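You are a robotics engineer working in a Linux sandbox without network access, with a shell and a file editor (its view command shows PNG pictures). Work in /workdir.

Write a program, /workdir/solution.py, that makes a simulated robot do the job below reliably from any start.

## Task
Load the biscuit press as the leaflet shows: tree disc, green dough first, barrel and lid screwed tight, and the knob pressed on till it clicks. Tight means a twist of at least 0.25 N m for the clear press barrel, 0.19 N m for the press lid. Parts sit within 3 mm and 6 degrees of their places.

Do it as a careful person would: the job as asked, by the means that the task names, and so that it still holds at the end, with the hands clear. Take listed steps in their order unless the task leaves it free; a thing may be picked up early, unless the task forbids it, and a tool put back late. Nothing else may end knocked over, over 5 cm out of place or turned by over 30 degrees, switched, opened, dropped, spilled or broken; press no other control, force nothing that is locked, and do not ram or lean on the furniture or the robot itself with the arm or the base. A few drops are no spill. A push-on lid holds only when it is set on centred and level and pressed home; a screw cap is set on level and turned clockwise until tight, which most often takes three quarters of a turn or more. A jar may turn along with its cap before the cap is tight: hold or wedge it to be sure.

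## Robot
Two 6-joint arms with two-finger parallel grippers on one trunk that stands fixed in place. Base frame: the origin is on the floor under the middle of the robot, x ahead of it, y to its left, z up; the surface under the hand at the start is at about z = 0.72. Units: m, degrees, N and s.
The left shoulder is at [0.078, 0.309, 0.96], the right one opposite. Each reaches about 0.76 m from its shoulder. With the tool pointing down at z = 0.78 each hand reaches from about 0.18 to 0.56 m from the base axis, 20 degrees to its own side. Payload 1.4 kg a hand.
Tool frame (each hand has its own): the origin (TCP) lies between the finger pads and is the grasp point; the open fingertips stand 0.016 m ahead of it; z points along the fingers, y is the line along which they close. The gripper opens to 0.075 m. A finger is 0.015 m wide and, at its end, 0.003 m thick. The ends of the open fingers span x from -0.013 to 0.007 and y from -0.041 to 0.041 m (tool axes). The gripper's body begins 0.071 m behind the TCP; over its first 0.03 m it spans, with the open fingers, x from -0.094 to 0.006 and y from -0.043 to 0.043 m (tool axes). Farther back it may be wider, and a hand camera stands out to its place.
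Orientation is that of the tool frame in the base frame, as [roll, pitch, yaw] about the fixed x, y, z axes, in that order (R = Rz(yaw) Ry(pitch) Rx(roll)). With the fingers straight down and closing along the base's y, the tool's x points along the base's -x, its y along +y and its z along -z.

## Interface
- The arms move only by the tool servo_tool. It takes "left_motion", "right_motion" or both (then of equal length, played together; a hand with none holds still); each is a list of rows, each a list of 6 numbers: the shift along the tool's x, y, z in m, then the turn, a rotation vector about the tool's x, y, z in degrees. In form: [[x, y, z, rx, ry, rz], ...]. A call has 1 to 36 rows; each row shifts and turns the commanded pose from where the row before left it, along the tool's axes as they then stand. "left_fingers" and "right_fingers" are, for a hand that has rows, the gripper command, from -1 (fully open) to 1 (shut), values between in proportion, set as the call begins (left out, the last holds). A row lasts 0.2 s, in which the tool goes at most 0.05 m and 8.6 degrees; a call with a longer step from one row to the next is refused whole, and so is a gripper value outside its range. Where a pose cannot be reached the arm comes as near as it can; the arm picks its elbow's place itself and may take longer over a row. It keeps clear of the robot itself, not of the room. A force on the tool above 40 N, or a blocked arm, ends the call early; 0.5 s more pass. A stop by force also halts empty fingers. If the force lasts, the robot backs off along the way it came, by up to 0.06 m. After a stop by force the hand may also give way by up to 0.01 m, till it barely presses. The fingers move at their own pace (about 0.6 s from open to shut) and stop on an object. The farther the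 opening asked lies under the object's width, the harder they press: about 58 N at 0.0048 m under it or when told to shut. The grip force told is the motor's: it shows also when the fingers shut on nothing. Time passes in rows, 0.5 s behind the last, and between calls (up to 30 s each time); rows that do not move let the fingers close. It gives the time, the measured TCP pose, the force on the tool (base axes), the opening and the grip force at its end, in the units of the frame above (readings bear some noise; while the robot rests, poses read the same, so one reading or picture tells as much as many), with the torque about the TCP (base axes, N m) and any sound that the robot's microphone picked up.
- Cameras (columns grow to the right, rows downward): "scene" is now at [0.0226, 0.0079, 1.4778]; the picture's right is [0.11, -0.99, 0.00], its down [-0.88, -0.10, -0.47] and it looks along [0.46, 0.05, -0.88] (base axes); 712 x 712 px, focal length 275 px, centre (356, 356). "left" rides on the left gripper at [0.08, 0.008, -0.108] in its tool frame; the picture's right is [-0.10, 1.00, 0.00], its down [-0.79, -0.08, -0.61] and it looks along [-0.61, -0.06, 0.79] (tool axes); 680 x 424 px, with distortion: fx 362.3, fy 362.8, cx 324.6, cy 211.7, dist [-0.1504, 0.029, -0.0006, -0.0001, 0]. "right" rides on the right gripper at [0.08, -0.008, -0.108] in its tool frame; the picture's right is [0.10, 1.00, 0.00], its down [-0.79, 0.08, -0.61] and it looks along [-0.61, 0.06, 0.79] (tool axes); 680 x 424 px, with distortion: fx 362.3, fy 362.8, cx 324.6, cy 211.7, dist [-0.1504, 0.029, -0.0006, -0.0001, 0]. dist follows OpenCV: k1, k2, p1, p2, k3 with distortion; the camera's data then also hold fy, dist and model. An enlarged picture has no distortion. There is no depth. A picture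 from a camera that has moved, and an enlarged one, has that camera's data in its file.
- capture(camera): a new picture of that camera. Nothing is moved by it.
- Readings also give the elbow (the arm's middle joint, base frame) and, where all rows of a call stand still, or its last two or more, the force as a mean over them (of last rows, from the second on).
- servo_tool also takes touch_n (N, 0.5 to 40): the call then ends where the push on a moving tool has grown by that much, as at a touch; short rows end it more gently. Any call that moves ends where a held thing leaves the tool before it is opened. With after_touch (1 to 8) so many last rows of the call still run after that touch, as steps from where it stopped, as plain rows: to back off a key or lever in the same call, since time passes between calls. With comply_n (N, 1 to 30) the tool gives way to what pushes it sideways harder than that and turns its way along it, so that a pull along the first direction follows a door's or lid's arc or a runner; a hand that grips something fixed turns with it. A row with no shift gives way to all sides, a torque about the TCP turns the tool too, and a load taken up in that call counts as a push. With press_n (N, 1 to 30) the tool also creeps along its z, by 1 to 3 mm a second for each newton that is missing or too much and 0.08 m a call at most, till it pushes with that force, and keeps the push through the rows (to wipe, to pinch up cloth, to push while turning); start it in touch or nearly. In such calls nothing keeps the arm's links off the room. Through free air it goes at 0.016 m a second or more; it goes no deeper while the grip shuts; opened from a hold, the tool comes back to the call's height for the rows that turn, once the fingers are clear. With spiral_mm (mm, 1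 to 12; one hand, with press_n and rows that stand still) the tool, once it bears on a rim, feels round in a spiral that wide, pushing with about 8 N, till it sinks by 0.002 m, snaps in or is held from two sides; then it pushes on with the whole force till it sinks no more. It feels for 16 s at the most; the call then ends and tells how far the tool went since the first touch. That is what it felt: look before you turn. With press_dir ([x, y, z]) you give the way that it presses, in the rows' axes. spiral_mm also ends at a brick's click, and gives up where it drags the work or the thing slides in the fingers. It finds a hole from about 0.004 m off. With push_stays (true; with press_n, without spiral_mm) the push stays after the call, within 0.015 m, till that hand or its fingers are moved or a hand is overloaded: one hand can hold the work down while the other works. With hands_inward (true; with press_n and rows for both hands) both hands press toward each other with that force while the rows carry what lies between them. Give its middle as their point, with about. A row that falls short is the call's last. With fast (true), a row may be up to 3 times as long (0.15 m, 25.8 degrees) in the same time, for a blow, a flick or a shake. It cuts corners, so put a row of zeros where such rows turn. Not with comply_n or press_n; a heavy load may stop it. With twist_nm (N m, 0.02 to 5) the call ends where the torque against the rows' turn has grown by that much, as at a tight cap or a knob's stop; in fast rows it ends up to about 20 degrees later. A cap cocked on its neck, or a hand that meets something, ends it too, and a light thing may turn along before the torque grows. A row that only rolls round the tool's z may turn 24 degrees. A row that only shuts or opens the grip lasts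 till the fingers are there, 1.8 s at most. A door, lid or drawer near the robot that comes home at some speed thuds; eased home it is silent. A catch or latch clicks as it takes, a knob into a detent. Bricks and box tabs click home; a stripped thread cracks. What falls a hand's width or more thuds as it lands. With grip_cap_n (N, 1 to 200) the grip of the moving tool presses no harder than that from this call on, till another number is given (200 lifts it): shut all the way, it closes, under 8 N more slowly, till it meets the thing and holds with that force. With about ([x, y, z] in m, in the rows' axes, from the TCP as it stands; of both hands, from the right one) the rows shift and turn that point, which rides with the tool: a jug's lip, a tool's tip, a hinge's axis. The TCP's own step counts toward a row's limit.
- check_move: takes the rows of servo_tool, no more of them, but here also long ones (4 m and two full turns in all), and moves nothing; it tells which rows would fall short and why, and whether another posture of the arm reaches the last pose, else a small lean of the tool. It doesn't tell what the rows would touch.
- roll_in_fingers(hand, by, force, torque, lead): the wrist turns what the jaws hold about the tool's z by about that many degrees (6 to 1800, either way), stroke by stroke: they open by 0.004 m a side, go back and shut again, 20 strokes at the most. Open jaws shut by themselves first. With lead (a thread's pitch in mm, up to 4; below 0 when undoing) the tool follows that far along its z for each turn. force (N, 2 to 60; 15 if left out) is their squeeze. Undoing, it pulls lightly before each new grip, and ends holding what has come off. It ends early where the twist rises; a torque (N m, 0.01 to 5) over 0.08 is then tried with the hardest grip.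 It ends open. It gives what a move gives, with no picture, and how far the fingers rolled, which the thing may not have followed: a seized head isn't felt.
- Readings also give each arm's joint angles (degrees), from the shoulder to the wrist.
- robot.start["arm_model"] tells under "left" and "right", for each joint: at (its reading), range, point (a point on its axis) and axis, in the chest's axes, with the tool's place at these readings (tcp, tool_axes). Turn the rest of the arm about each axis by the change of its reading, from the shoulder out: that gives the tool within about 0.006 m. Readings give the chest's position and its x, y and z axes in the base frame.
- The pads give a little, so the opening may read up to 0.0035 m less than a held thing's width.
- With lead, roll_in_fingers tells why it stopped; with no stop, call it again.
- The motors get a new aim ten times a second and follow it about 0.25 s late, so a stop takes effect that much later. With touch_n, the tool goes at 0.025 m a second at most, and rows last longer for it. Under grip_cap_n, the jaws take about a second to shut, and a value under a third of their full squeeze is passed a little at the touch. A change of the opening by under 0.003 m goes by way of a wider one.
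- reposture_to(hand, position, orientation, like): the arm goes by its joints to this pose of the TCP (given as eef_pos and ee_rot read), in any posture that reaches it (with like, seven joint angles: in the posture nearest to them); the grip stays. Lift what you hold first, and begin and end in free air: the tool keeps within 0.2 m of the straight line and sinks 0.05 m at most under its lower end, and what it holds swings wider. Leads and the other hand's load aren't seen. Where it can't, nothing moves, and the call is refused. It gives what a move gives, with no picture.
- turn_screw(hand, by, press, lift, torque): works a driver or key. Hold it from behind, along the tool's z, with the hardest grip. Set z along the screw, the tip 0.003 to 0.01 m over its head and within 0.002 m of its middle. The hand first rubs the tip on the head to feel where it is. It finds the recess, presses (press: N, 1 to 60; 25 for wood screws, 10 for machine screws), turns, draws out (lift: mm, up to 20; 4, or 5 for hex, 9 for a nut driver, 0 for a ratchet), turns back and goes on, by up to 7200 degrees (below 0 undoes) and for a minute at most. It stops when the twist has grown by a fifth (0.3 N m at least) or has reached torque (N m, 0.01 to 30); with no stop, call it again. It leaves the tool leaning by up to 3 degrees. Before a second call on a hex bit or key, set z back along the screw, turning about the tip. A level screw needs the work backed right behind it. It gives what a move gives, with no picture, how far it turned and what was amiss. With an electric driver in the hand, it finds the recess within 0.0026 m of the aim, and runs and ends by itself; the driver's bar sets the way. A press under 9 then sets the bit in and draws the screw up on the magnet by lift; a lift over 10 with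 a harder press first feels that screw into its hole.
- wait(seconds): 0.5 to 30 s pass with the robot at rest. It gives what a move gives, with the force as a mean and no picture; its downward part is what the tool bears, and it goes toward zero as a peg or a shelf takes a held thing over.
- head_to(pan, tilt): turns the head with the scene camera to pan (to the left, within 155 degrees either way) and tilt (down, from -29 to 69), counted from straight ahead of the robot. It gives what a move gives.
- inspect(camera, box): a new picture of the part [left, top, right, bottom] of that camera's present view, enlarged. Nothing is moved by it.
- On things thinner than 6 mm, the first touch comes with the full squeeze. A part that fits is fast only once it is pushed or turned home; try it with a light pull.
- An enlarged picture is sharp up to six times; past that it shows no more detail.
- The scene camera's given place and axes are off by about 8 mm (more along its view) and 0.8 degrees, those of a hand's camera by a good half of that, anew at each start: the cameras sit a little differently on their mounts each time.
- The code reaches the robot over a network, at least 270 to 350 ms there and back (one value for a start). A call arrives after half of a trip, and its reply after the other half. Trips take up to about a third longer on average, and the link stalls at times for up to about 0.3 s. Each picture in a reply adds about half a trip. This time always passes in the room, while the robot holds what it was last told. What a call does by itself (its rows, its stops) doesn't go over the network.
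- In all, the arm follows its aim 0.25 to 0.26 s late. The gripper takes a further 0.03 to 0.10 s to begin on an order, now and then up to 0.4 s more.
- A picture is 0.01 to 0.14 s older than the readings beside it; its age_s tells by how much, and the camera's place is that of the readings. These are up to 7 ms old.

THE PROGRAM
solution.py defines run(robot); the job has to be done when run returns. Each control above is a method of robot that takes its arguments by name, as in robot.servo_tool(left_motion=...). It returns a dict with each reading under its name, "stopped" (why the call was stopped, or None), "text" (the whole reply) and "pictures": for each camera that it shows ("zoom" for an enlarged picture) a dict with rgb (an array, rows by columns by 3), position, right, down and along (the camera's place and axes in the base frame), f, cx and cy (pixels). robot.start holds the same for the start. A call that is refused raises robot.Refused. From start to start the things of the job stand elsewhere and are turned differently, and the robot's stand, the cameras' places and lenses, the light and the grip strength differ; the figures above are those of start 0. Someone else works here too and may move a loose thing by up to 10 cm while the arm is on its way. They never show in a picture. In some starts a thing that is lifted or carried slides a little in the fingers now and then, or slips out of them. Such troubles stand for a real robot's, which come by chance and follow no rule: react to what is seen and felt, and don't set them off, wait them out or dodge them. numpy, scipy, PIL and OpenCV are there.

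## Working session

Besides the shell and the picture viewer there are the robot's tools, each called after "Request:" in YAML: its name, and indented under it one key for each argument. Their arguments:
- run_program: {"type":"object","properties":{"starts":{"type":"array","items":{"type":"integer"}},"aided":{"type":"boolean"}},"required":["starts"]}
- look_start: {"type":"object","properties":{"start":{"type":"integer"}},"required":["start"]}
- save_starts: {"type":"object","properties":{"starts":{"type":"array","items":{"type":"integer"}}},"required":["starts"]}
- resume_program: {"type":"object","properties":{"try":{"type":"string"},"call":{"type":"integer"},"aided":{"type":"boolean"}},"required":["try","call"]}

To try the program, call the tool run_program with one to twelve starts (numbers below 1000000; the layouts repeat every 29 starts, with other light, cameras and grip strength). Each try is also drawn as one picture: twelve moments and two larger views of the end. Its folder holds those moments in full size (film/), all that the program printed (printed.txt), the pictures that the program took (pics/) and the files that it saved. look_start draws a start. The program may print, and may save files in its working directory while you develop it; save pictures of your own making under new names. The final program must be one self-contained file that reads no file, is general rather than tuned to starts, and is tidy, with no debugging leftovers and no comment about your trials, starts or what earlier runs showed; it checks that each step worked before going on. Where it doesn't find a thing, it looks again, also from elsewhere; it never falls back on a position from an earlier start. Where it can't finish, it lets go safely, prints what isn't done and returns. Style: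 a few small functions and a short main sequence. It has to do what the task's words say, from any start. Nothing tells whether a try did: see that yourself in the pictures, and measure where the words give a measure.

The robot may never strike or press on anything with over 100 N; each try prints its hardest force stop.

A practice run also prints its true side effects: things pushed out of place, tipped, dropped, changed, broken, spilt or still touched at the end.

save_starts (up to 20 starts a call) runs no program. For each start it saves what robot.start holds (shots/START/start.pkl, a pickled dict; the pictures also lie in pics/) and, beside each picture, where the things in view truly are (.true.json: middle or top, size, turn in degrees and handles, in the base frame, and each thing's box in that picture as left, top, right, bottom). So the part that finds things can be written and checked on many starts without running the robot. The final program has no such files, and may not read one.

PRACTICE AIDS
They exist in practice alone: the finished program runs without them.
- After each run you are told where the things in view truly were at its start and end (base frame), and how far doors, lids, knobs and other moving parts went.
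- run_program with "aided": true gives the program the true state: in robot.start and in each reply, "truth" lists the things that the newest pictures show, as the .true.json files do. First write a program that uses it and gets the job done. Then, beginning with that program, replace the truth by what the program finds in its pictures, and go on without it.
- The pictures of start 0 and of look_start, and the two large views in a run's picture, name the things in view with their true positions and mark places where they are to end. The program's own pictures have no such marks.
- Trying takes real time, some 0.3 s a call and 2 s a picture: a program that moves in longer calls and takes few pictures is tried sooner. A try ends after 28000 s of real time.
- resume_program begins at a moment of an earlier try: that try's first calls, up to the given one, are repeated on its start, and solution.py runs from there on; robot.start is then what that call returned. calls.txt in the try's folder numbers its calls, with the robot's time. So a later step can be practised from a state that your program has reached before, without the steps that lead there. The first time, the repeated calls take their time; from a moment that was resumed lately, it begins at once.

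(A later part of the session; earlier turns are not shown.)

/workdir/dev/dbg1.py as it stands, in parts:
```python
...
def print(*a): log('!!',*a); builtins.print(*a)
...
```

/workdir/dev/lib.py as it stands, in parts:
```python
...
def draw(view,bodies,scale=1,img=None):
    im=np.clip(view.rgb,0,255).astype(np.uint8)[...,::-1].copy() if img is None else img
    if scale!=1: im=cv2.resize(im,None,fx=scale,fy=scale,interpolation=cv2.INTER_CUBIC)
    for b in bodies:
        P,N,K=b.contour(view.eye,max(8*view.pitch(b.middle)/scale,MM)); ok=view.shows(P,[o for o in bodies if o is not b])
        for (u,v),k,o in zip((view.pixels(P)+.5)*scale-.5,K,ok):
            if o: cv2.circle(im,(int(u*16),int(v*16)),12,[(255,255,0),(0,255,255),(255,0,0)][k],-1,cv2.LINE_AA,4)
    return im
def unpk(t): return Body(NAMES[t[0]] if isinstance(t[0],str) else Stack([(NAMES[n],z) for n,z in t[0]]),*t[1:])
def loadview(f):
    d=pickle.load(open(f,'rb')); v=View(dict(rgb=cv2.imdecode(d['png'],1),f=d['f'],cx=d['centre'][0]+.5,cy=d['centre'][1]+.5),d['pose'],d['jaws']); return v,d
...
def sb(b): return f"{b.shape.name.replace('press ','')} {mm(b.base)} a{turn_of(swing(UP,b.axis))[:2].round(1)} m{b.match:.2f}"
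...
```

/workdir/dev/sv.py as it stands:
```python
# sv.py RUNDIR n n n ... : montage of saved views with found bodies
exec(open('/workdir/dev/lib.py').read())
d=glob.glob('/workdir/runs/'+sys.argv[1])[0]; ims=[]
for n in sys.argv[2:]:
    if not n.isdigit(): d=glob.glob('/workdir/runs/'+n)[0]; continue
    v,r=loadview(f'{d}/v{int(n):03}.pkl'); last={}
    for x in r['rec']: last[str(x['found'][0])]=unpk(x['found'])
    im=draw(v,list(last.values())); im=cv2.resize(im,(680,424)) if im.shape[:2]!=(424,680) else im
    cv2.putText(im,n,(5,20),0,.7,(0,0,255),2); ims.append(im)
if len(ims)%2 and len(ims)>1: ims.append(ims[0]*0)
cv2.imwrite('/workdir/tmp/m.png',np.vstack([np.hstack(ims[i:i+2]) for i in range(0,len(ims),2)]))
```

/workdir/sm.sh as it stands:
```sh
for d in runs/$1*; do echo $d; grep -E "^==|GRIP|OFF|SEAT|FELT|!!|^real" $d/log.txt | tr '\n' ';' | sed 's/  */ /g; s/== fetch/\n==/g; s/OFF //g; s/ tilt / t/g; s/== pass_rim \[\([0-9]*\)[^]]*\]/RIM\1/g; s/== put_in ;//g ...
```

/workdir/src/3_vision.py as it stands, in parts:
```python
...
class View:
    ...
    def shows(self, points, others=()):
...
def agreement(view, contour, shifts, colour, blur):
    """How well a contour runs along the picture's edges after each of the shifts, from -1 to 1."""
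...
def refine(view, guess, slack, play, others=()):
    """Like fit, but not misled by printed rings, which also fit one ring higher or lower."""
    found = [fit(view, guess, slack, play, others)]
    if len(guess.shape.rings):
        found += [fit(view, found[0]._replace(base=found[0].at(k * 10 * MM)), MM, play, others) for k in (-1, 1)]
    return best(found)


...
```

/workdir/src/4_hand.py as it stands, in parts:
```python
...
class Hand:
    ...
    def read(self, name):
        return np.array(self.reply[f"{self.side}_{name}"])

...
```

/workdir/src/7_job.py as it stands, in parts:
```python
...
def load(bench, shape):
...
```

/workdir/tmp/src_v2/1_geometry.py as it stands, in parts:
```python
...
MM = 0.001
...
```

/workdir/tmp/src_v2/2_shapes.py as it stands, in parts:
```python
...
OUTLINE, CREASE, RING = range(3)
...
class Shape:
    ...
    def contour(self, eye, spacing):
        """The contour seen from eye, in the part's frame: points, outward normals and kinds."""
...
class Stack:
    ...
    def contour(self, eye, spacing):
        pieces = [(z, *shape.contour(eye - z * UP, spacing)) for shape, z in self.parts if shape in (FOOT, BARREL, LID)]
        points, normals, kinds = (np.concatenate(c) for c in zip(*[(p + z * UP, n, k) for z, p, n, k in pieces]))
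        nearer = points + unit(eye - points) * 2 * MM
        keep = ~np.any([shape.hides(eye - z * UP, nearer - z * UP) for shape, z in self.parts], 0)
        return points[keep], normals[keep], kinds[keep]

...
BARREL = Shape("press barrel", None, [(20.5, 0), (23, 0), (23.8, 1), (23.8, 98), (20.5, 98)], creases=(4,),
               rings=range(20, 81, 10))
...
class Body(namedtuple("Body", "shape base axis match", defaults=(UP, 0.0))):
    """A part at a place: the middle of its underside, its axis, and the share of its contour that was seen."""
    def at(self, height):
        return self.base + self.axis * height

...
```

```bash
cd /workdir; sh sm.sh 033 | cut -c1-700
```

```text
runs/033_start1
 GRIP l 15 s59; GRIP r 15 s59;
== foot; GRIP l 15 s59;== set_down ; GRIP l 15 s57;
== tree disc; GRIP l 15 s57; [-1.5 2.1 43.3] t0.3; [-1. 0.4 34.6] t0.2; [-0.8 0.1 35.5] t0.1; SEAT [0. -0.7 13.] t0.4 0.99; survey@75 barrel52 green100 cream97 plunger88 lid96 knob93 star100 heart95 foot66!![193.6 -43.7 -0.1]; GRIP l 0 s-inf; GRIP l 40 s-32; GRIP r 25 s49;
== barrel; GRIP r 25 s-23;!! load barrel: there is no room to grip the barrel; survey@85 barrel56 green100 cream100 plunger88 lid96 knob93 star100 heart95 foot66!![193.6 -43.7 -0.1]; GRIP l 0 s-inf; GRIP l 40 s-32; GRIP r 25 s-23; GRIP l 15 s57; GRIP r 40 s-26;
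== plunger; GRIP l 15 s57;== set_down ; survey@108 barrel55 green100 cream100 lid96 knob91 star100 heart95 foot66!![193.6 -43.7 -0.1] plunger85; GRIP l 0 s-inf; GRIP l 55 s-57; GRIP r 40 s48;
== barrel;!! load barrel: a pose is out of reach; survey@112 barrel54 green100 cream98 lid96 knob93 star100 heart93 foot66!![193.6 -43.7 -0.1] plunger82; GRIP l 0 s-inf; GRIP l 55 s-57; GRIP r 40 s48;
== barrel;!! load barrel: a pose is out of reach; survey@116 barrel52 green100 cream98 lid96 knob93 star100 heart95 foot67!![193.6 -43.7 -0.1] plunger85; GRIP l 0 s-inf; GRIP l 55 s-57; GRIP r 40 s48;
== barrel;!! load barrel: a pose is out of reach; survey@120 barrel52 green100 cream100 lid95 knob93 star100 heart93 foot67!![193.6 -43.7 -0.1] plunger84; GRIP l 0 s-inf; GRIP l 55 s-57; GRIP r 40 s48;
== barrel;!! load barrel: a pose is out of reach; survey@124 barrel53 green100 cream98 lid96 knob93 star100 heart93 foot67!![193.6 -43.7 -0.1] plunger84; GRIP l 0 s-inf; GRIP l 55 s-57; GRIP r 40 s48;
== barrel;!! load barrel: a pose is out of reach; survey@128 barrel55 green100 cream95 lid96 knob93 star100 heart93 foot65!![193.6 -43.7 -0.1] plunger84; GRIP l 0 s-inf; GRIP l 55 s-57; GRIP r 40 s48;
== barrel;!! load barrel: a pose is out of reach; survey@132 barrel54 green100 cream100 lid96 knob93 star100 heart91 foot65!![193.6 -43.7 -0.1] plunger84; GRIP l 0 s-inf; GRIP l 55 s-57; GRIP r 40 s48;
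== barrel;!! load barrel: a pose is out of reach; survey@136 barrel56 green100 cream98 lid95 knob93 star100 heart96 foot67!![193.6 -43.7 -0.1] plunger82; GRIP l 0 s-inf; GRIP l 55 s-57; GRIP r 40 s48;
== barrel;!! load barrel: a pose is out of reach;!! not done: load barrel, tighten barrel, load green, load cream, load plunger, load lid, tighten lid, load plunger knob;real 440 cpu 152;
runs/033_start2
 GRIP l 15 s59; GRIP r 25 s58;
== foot; GRIP l 15 s59;== set_down ; GRIP l 15 s57;
== tree disc; GRIP l 15 s57; [-1.3 1.6 42.9] t0.3; [0. -0.7 35.2] t0.4; SEAT [-0.3 -0.3 13.2] t0.6 1.0; survey@68 barrel54 green100 cream82 plunger93 lid94 knob83 star100 heart100 foot52!![374.4 199.8 -0.1]; GRIP l 0 s-inf; GRIP l 60 s-33; GRIP r 30 s-inf; GRIP l 45 s-28; GRIP r 30 s55;
== plunger; GRIP r 25 s56;== set_down ; survey@90 barrel54 green96 cream84 lid94 knob81 star100 heart100 foot53!![374.3 199.8 -0.1] plunger87; GRIP l 0 s-inf; GRIP l 65 s35; GRIP r 30 s-inf;
== barrel; GRIP l 50 s38;== set_down ;!! load barrel: no way leads there;!! load barrel: the left arm was stopped; GRIP l 0 s-inf; GRIP l 45 s50; GRIP r 65 s-138;
== barrel; GRIP l 45 s50;== set_down ;!! load barrel: no way leads there;!! load barrel: no way leads there;!! load barrel: no way leads there;!! load barrel: no way leads there;!! load barrel: no way leads there;!! load barrel: no way leads there;!! load barrel: no way leads there;
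runs/033_start3
 GRIP l 15 s59; GRIP r 20 s58;
== foot; GRIP l 15 s59;== set_down ; GRIP l 15 s58;
== tree disc; GRIP l 15 s58; [0.2 3.5 43.2] t0.3; [-0.3 -0.4 37.7] t0.1; SEAT [-0.1 -0.6 13.5] t0.3 0.98; survey@63 barrel50 green96 cream92 plunger80 lid95 knob87 star100 heart100 foot57!![189.9 22. -0.1]; GRIP l 0 s-inf; GRIP l 25 s-23; GRIP r 30 s-26; GRIP l 20 s43; GRIP r 45 s-31;
== cream; GRIP l 20 s44;== set_down ;!! load barrel: no way leads there;!! load barrel: no way leads there;!! load barrel: no way leads there;!! load barrel: no way leads there;!! load barrel: no way leads there;!! load barrel: no way leads there;!! load barrel: no way leads there;!! load barrel: no way leads there;!! load barrel: no way leads there;
runs/033_start4
 GRIP l 40 s40; GRIP r 15 s54;
== foot; GRIP r 0 s54;!! set_out foot: the foot is not seen where it should be; GRIP l 65 s-352; GRIP r 15 s53;
== foot; GRIP r 15 s53;== set_down ; GRIP l 45 s42;
== tree disc; GRIP l 45 s48; [-0.4 1.3 40.7] t0.4; [-0. 0.4 35.5] t0.2; SEAT [0.5 0.6 13.] t0.6 1.0; survey@122 green95 cream96 plunger90 lid94 knob92 star100 heart100 foot54!![98. -46.6 -0.1];!! load barrel: the is not seen where it should be; survey@142 green91 cream96 plunger92 lid95 knob95 star100 heart100 foot54!![98.1 -46.6 -0.1] barrel46!![379.4 -614.6 0.]; GRIP l 0 s-inf; GRIP l 30 s-inf; GRIP r 30 s-inf; GRIP l 30 s-inf; GRIP r 15 s56;
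== lid; GRIP r 15 s56;== set_down ; survey@195 green91 cream98 plunger86 knob91 star100 heart100 foot54!![98. -46.6 -0.1] lid95;!! load barrel: the is not seen where it should be; survey@238 green98 cream98 plunger89 knob92 star100 heart100 foot54!![98. -46.6 -0.1] lid95;!! load barrel: the is not seen where it should be; survey@281 green97 cream96 plunger91 knob92 star100 heart100 foot53!![98. -46.8 -0.1] lid95;!! load barrel: the is not seen where it should be; survey@324 green93 cream96 plunger96 knob92 star100 heart100 foot56!![97.9 -46.7 -0.1] lid95;!! load barrel: the is not seen where it should be; survey@345 green96 cream96 plunger92 knob92 star100 heart100 foot54!![98. -46.6 -0.1] l
== plunger; GRIP r 15 s59;== set_down ; survey@396 green95 cream98 knob95 star100 heart100 foot55!![98. -46.8 -0.1] lid94 plunger94;!! load barrel: the is not seen where it should be; survey@439 green95 cream98 knob94 star100 heart100 foot53!![98.1 -46.7 -0.1] lid95 plunger91;!! load barrel: the is not seen where it should be; survey@482 green93 cream98 knob92 star100 heart98 foot53!![98. -46.6 -0.1] lid94 plunger92;!! load barrel: the is not seen where it should be;!! not done: load barrel, tighten barrel, load green, load cream, load plunger, load lid, tighten lid, load plunger knob;real 4574 cpu 2933;
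```

```bash
cd /workdir; sed -n '/survey@108/,/survey@112/p' runs/033_start1/log.txt | cut -c1-260; echo; sed -n '/survey@90/,/^#137/p' runs/033_start2/log.txt | cut -c1-230 | head -60
```

```text
   survey@108 barrel55 green100 cream100 lid96 knob91 star100 heart95 foot66!![193.6 -43.7 -0.1] plunger85
   GRIP l 0 s-inf
   GRIP l 55 s-57
   GRIP r 40 s48
== fetch press barrel
#109 right hand would fall short: row 1 (row 1: joint 4 at its end (1 is at the shoulder); short by 0.009 m and 0.0 degrees; another posture of the arm reaches the last pose)
!! load press barrel: a pose is out of reach
   survey@112 barrel54 green100 cream98 lid96 knob93 star100 heart93 foot66!![193.6 -43.7 -0.1] plunger82

   survey@90 barrel54 green96 cream84 lid94 knob81 star100 heart100 foot53!![374.3 199.8 -0.1] plunger87
   GRIP l 0 s-inf
   GRIP l 65 s35
   GRIP r 30 s-inf
== fetch press barrel
#92 t152.5 l [558.6 209.1 863.8] F[0 0 1] T[0.01, 0.06, 0.0] w74.5 g0 {'left_fingers': -1.0} 
   see@93 barrel [714.2 203.8 717.2] a[0.9 -0.2] m0.81 d [-18.5 -1.1 -2.9]
   drift [5.6 -3.3 0.] -> [-12.7 -5.1 -2.5] offs [0. -0. -0. -2.1 2.6 0.3]
   GRIP l 50 s38
#95 t157.9 l [698.6 194. 895.] F[-4 0 -1] T[0.04, -0.02, 0.02] w74.5 g0 
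#97 t159.7 l [697.3 195.9 844.6] F[2 0 0] T[-0.01, 0.07, -0.01] w74.5 g0 
   see@98 barrel [714.4 204.9 718.6] a[0.3 -0.4] m0.89 d [-0. 1.7 1.1]
#100 t162.7 l [697.2 199.1 802.3] F[2 0 0] T[0.0, 0.03, 0.02] w74.5 g0 
#101 t164.4 l [697.3 199.1 801.7] F[-1 -1 2] T[0.03, 0.08, 0.01] w46.2 g56 {'left_fingers': 1.0} 
== set_down 
!! load press barrel: no way leads there
#103 t170.3 l [301.4 492. 988.7] F[0 0 -1] T[0.02, -0.02, 0.05] w46.0 g54 |barrel [279, 483, 950] y105.0 t48
#104 t171.4 l [298.3 489.6 981.4] F[2 2 0] T[0.0, -0.01, 0.03] w46.0 g54 |barrel [276, 479, 942] y105.0 t49
#108 head_to |barrel [275, 479, 942] y105.0 t49
#115 t202.6 l [337.8 327.9 993.] F[0 0 0] T[-0.03, 0.03, 0.07] w0.0 g43 heard: thud stopped in row 12 (left hand): the held thing left the tool; the commanded pose is now the measured one |barrel [235, 312, 744] y-95.0 t90
!! load press barrel: the left arm was stopped
#116 t203.9 l [338.4 328. 993.2] F[-1 -1 0] T[0.0, -0.02, -0.01] w15.0 g0 {'left_fingers': 0.6} |barrel [235, 314, 744] y-96.0 t90
#118 t206.8 l [298.3 485.9 982.1] F[-1 -2 0] T[0.0, 0.01, 0.05] w75.0 g0 {'left_fingers': -1.0} 
   survey@127 green89 cream89 lid94 knob81 star100 heart100 foot68 plunger90 barrel70
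   GRIP l 0 s-inf
   GRIP l 45 s50
   GRIP r 65 s-138
== fetch press barrel
#129 t254.9 l [266.3 305.8 839.8] F[1 0 -1] T[0.0, 0.01, 0.03] w75.0 g0 {'left_fingers': -1.0} 
#130 t256.1 l [258.2 305.6 814.5] F[0 0 1] T[0.0, 0.04, 0.07] w75.0 g0 
   see@131 barrel [180.8 324.9 745.5] a[8.3 90.2] m0.66 d [5.3 4.6 4.6]
   drift [-12.7 -5.1 -2.5] -> [-7.4 -0.5 2.1] offs [0. -0. -0. -2.1 2.6 0.3]
   GRIP l 45 s50
#133 t258.6 l [267.2 308.1 802.6] F[-2 0 2] T[0.0, 0.01, 0.03] w75.0 g0 
   see@134 barrel [191. 324.6 745.5] a[7.8 90.2] m0.77 d [10.2 -0.3 -0.]
#135 t260.4 l [276.6 310.1 800.3] F[-2 0 1] T[0.02, 0.01, 0.03] w75.0 g0 
#137 t262.8 l [276.4 310. 760.5] F[-2 0 2] T[-0.03, 0.05, 0.0] w75.0 g0 
```

```bash
cd /workdir; cat > dev/t14.py <<'E'
exec(open('/workdir/dev/lib.py').read())
ims=[]
for n in (93,131,134):
    v,r=loadview(f'/workdir/runs/033_start2/v{n:03}.pkl'); b=unpk(r['rec'][-1]['found'])
    a=refine(v,b,2*MM,(.02,10)); c=refine(v,Body(BARREL,a.at(.1),-a.axis),2*MM,(.02,10)); print(n,sb(a),sb(c)); ims.append(draw(v,[]))
cv2.imwrite('/workdir/tmp/m.png',np.hstack(ims))
E
python3 dev/t14.py; python3 - <<'E'
import pickle,glob
s=pickle.load(open(glob.glob('/workdir/shots/*/start.pkl')[0],'rb'))
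m=s['arm_model']['left']; print([j['range'] for j in (m['joints'] if isinstance(m,dict) else m)])
E
```

```text
93 barrel [714.2 203.8 717.2] a[ 0.9 -0.2] m0.81 barrel [713.8 202.4 807.2] a[-173.2   45.4] m0.83
131 barrel [190.7 324.  745.4] a[ 8.3 90.2] m0.76 barrel [290.3 314.8 744.4] a[ -8.2 -89.1] m0.74
134 barrel [191.  324.6 745.5] a[ 7.8 90.2] m0.77 barrel [290.6 316.  744.6] a[ -7.7 -89.1] m0.77Traceback (most recent call last):
  File "<stdin>", line 3, in <module>
KeyError: 'joints'
```

View /workdir/tmp/m.png

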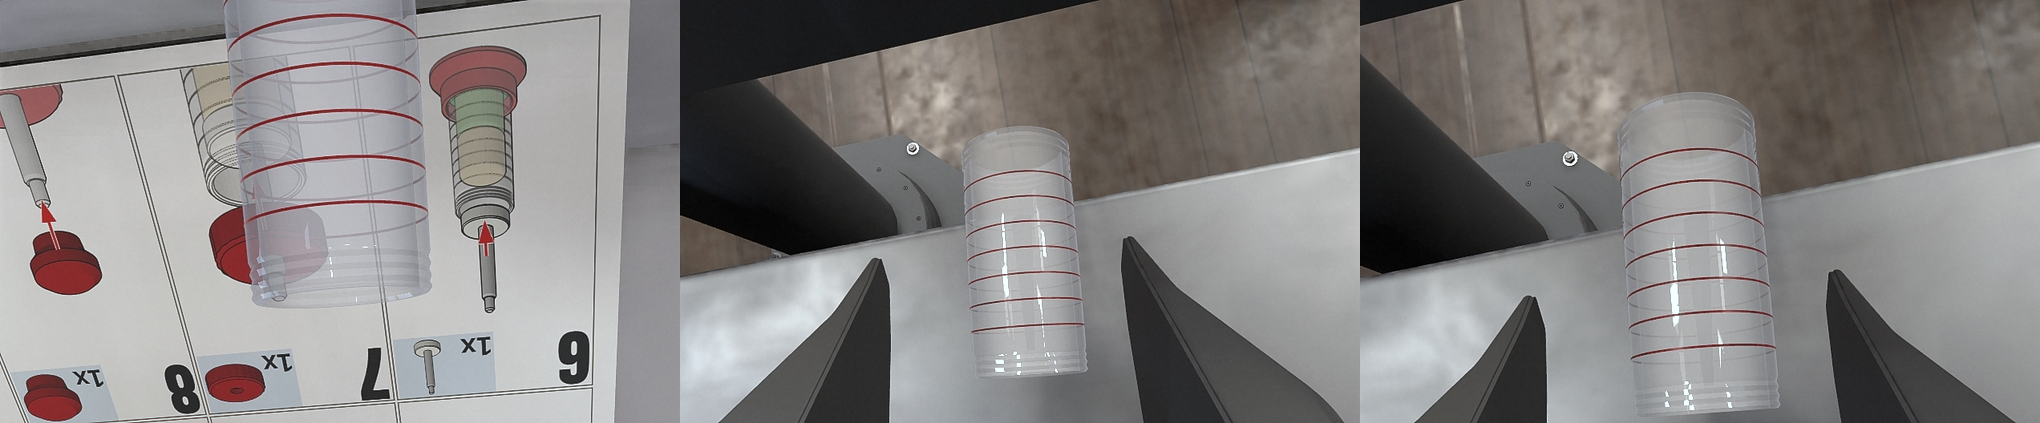

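```bash
cd /workdir; cat > dev/t14.py <<'E'
exec(open('/workdir/dev/lib.py').read())
for d,n in (('033_start2',93),('033_start2',98),('033_start2',131),('033_start2',134),('032_start0',103),('032_start0',106),('032_start0',148),('032_start0',151)):
    v,r=loadview(f'/workdir/runs/{d}/v{n:03}.pkl'); b=unpk(r['rec'][-1]['found'])
    a=refine(v,b,2*MM,(.02,10)); P,N,K=a.contour(v.eye,MM); z=(P-a.base)@a.axis; o=''
    for end in (z<.0012,z>.097):
        k=end&v.shows(P)&(K==OUTLINE)
        o+=f' {k.sum()} '+(str((agreement(v,(P[k],N[k],K[k]),np.arange(-3,3.1,1)[:,None]*MM*a.axis,None,.5)*100).astype(int)) if k.sum() else '')
    print(n,o)
E
python3 dev/t14.py; python3 - <<'E'
import pickle,glob
s=pickle.load(open(glob.glob('/workdir/shots/*/start.pkl')[0],'rb'))
print(str(s['arm_model']['left'])[:900])
E
```

```text
93  0  83 [29 12  7 49 75 -1 -3]
98  0  87 [ 40  26  13  67  47 -19  -9]
131  72 [-5 -3  4 45 77 52 55] 72 [27 18 26 56 63 13 -2]
134  74 [-4  4  7 34 76 51 49] 40 [ 9 32 23 62 83 35 -1]
103  78 [ 2  9 22 49 62 70 75] 83 [11 23 42 67 69 40 -7]
106  0  87 [41 44 25 58 43 15 11]
148  66 [28 38 53 71 82 84 76] 87 [79 88 86 84 84 48 19]
151  62 [21 32 50 73 86 87 78] 89 [68 81 77 77 75 25 15]
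{'at': [26.39, 7.67, 0.0, 97.07, 74.98, 89.52, 26.35], 'range': [[-148.0, 173.0], [-88.0, 118.0], [0.0, 0.0], [2.0, 175.0], [-88.0, 88.0], [2.0, 178.0], [-118.0, 118.0]], 'point': [[0.06, 0.3, -0.0409], [0.0779, 0.2911, 0.0], [0.0779, 0.2911, 0.0], [0.1095, 0.2754, 0.2616], [0.3354, 0.1633, 0.2573], [0.3711, 0.1456, 0.1835], [0.3357, 0.1628, 0.148]], 'axis': [[0.0, 0.0, -1.0], [0.4445, 0.8958, 0.0], [0.0, 0.0, 0.0], [0.4445, 0.8958, 0.0], [0.4445, 0.8958, 0.0], [0.8957, -0.4445, 0.0046], [-0.0005, 0.0095, 1.0]], 'slides': [False, False, False, False, False, False, False], 'tcp': [0.2918, 0.1616, 0.017], 'tool_axes': [[-1.0, 0.0009, -0.0005], [0.0009, 1.0, -0.0095], [0.0005, -0.0095, -1.0]]}
```

```bash
cd /workdir; grep -h "short" runs/*/log.txt | sed 's/^#[0-9]* //; s/[0-9.]\+/N/g' | sort | uniq -c | sort -rn | head -8 | cut -c1-260; python3 dev/sv.py 033_start2 127 033_start1 75
```

```text
      8 right hand would fall short: row N (row N: joint N at its end (N is at the shoulder); short by N m and N degrees; another posture of the arm reaches the last pose)
      1 tN r [N N N] F[N N N] T[N, -N, N] wN gN right hand out of reach, approached as far as the arm can: row N (row N: the arm would meet the robot's body; short by N m and N degrees) |tree [N, -N, N] y-N tN |barrel [N, -N, N] y-N tN
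      1 tN r [N -N N] F[N -N N] T[N, N, N] wN gN right hand out of reach, approached as far as the arm can: row N (row N: the arm would meet the robot's body; short by N m and N degrees) |foot [N, -N, N] yN tN
      1 tN r [N -N N] F[-N N -N] T[N, -N, -N] wN gN right hand out of reach, approached as far as the arm can: row N (row N: joint N at its end (N is at the shoulder); short by N m and N degrees) 
      1 tN l [N N N] gap[-N -N N][N nan nan nan N N] F[-N N N] T[-N, -N, -N] wN gN left hand out of reach, approached as far as the arm can: row N (row N: the arm can't take that pose from this posture; short by N m and N degrees) |green [N, N, N] y-N tN
      1 tN l [N N N] F[-N -N N] T[N, -N, N] wN gN left hand out of reach, approached as far as the arm can: row N (row N: the arm would meet the robot's body; short by N m and N degrees) |tree [N, N, N] y-N tN |barrel [N, N, N] yN tN
      1 tN l [N -N N] gap[-N -N -N][-N nan nan nan -N N] F[N -N -N] T[-N, N, N] wN gN left hand out of reach, approached as far as the arm can: row N (row N: the arm is stretched; short by N m and N degrees) stops so far: N 
      1 right hand would fall short: row N, N, N, N, N, N, N, N (row N: the arm would meet the robot's body; short by N m and N degrees; no clear posture reaches the last pose from here)
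```

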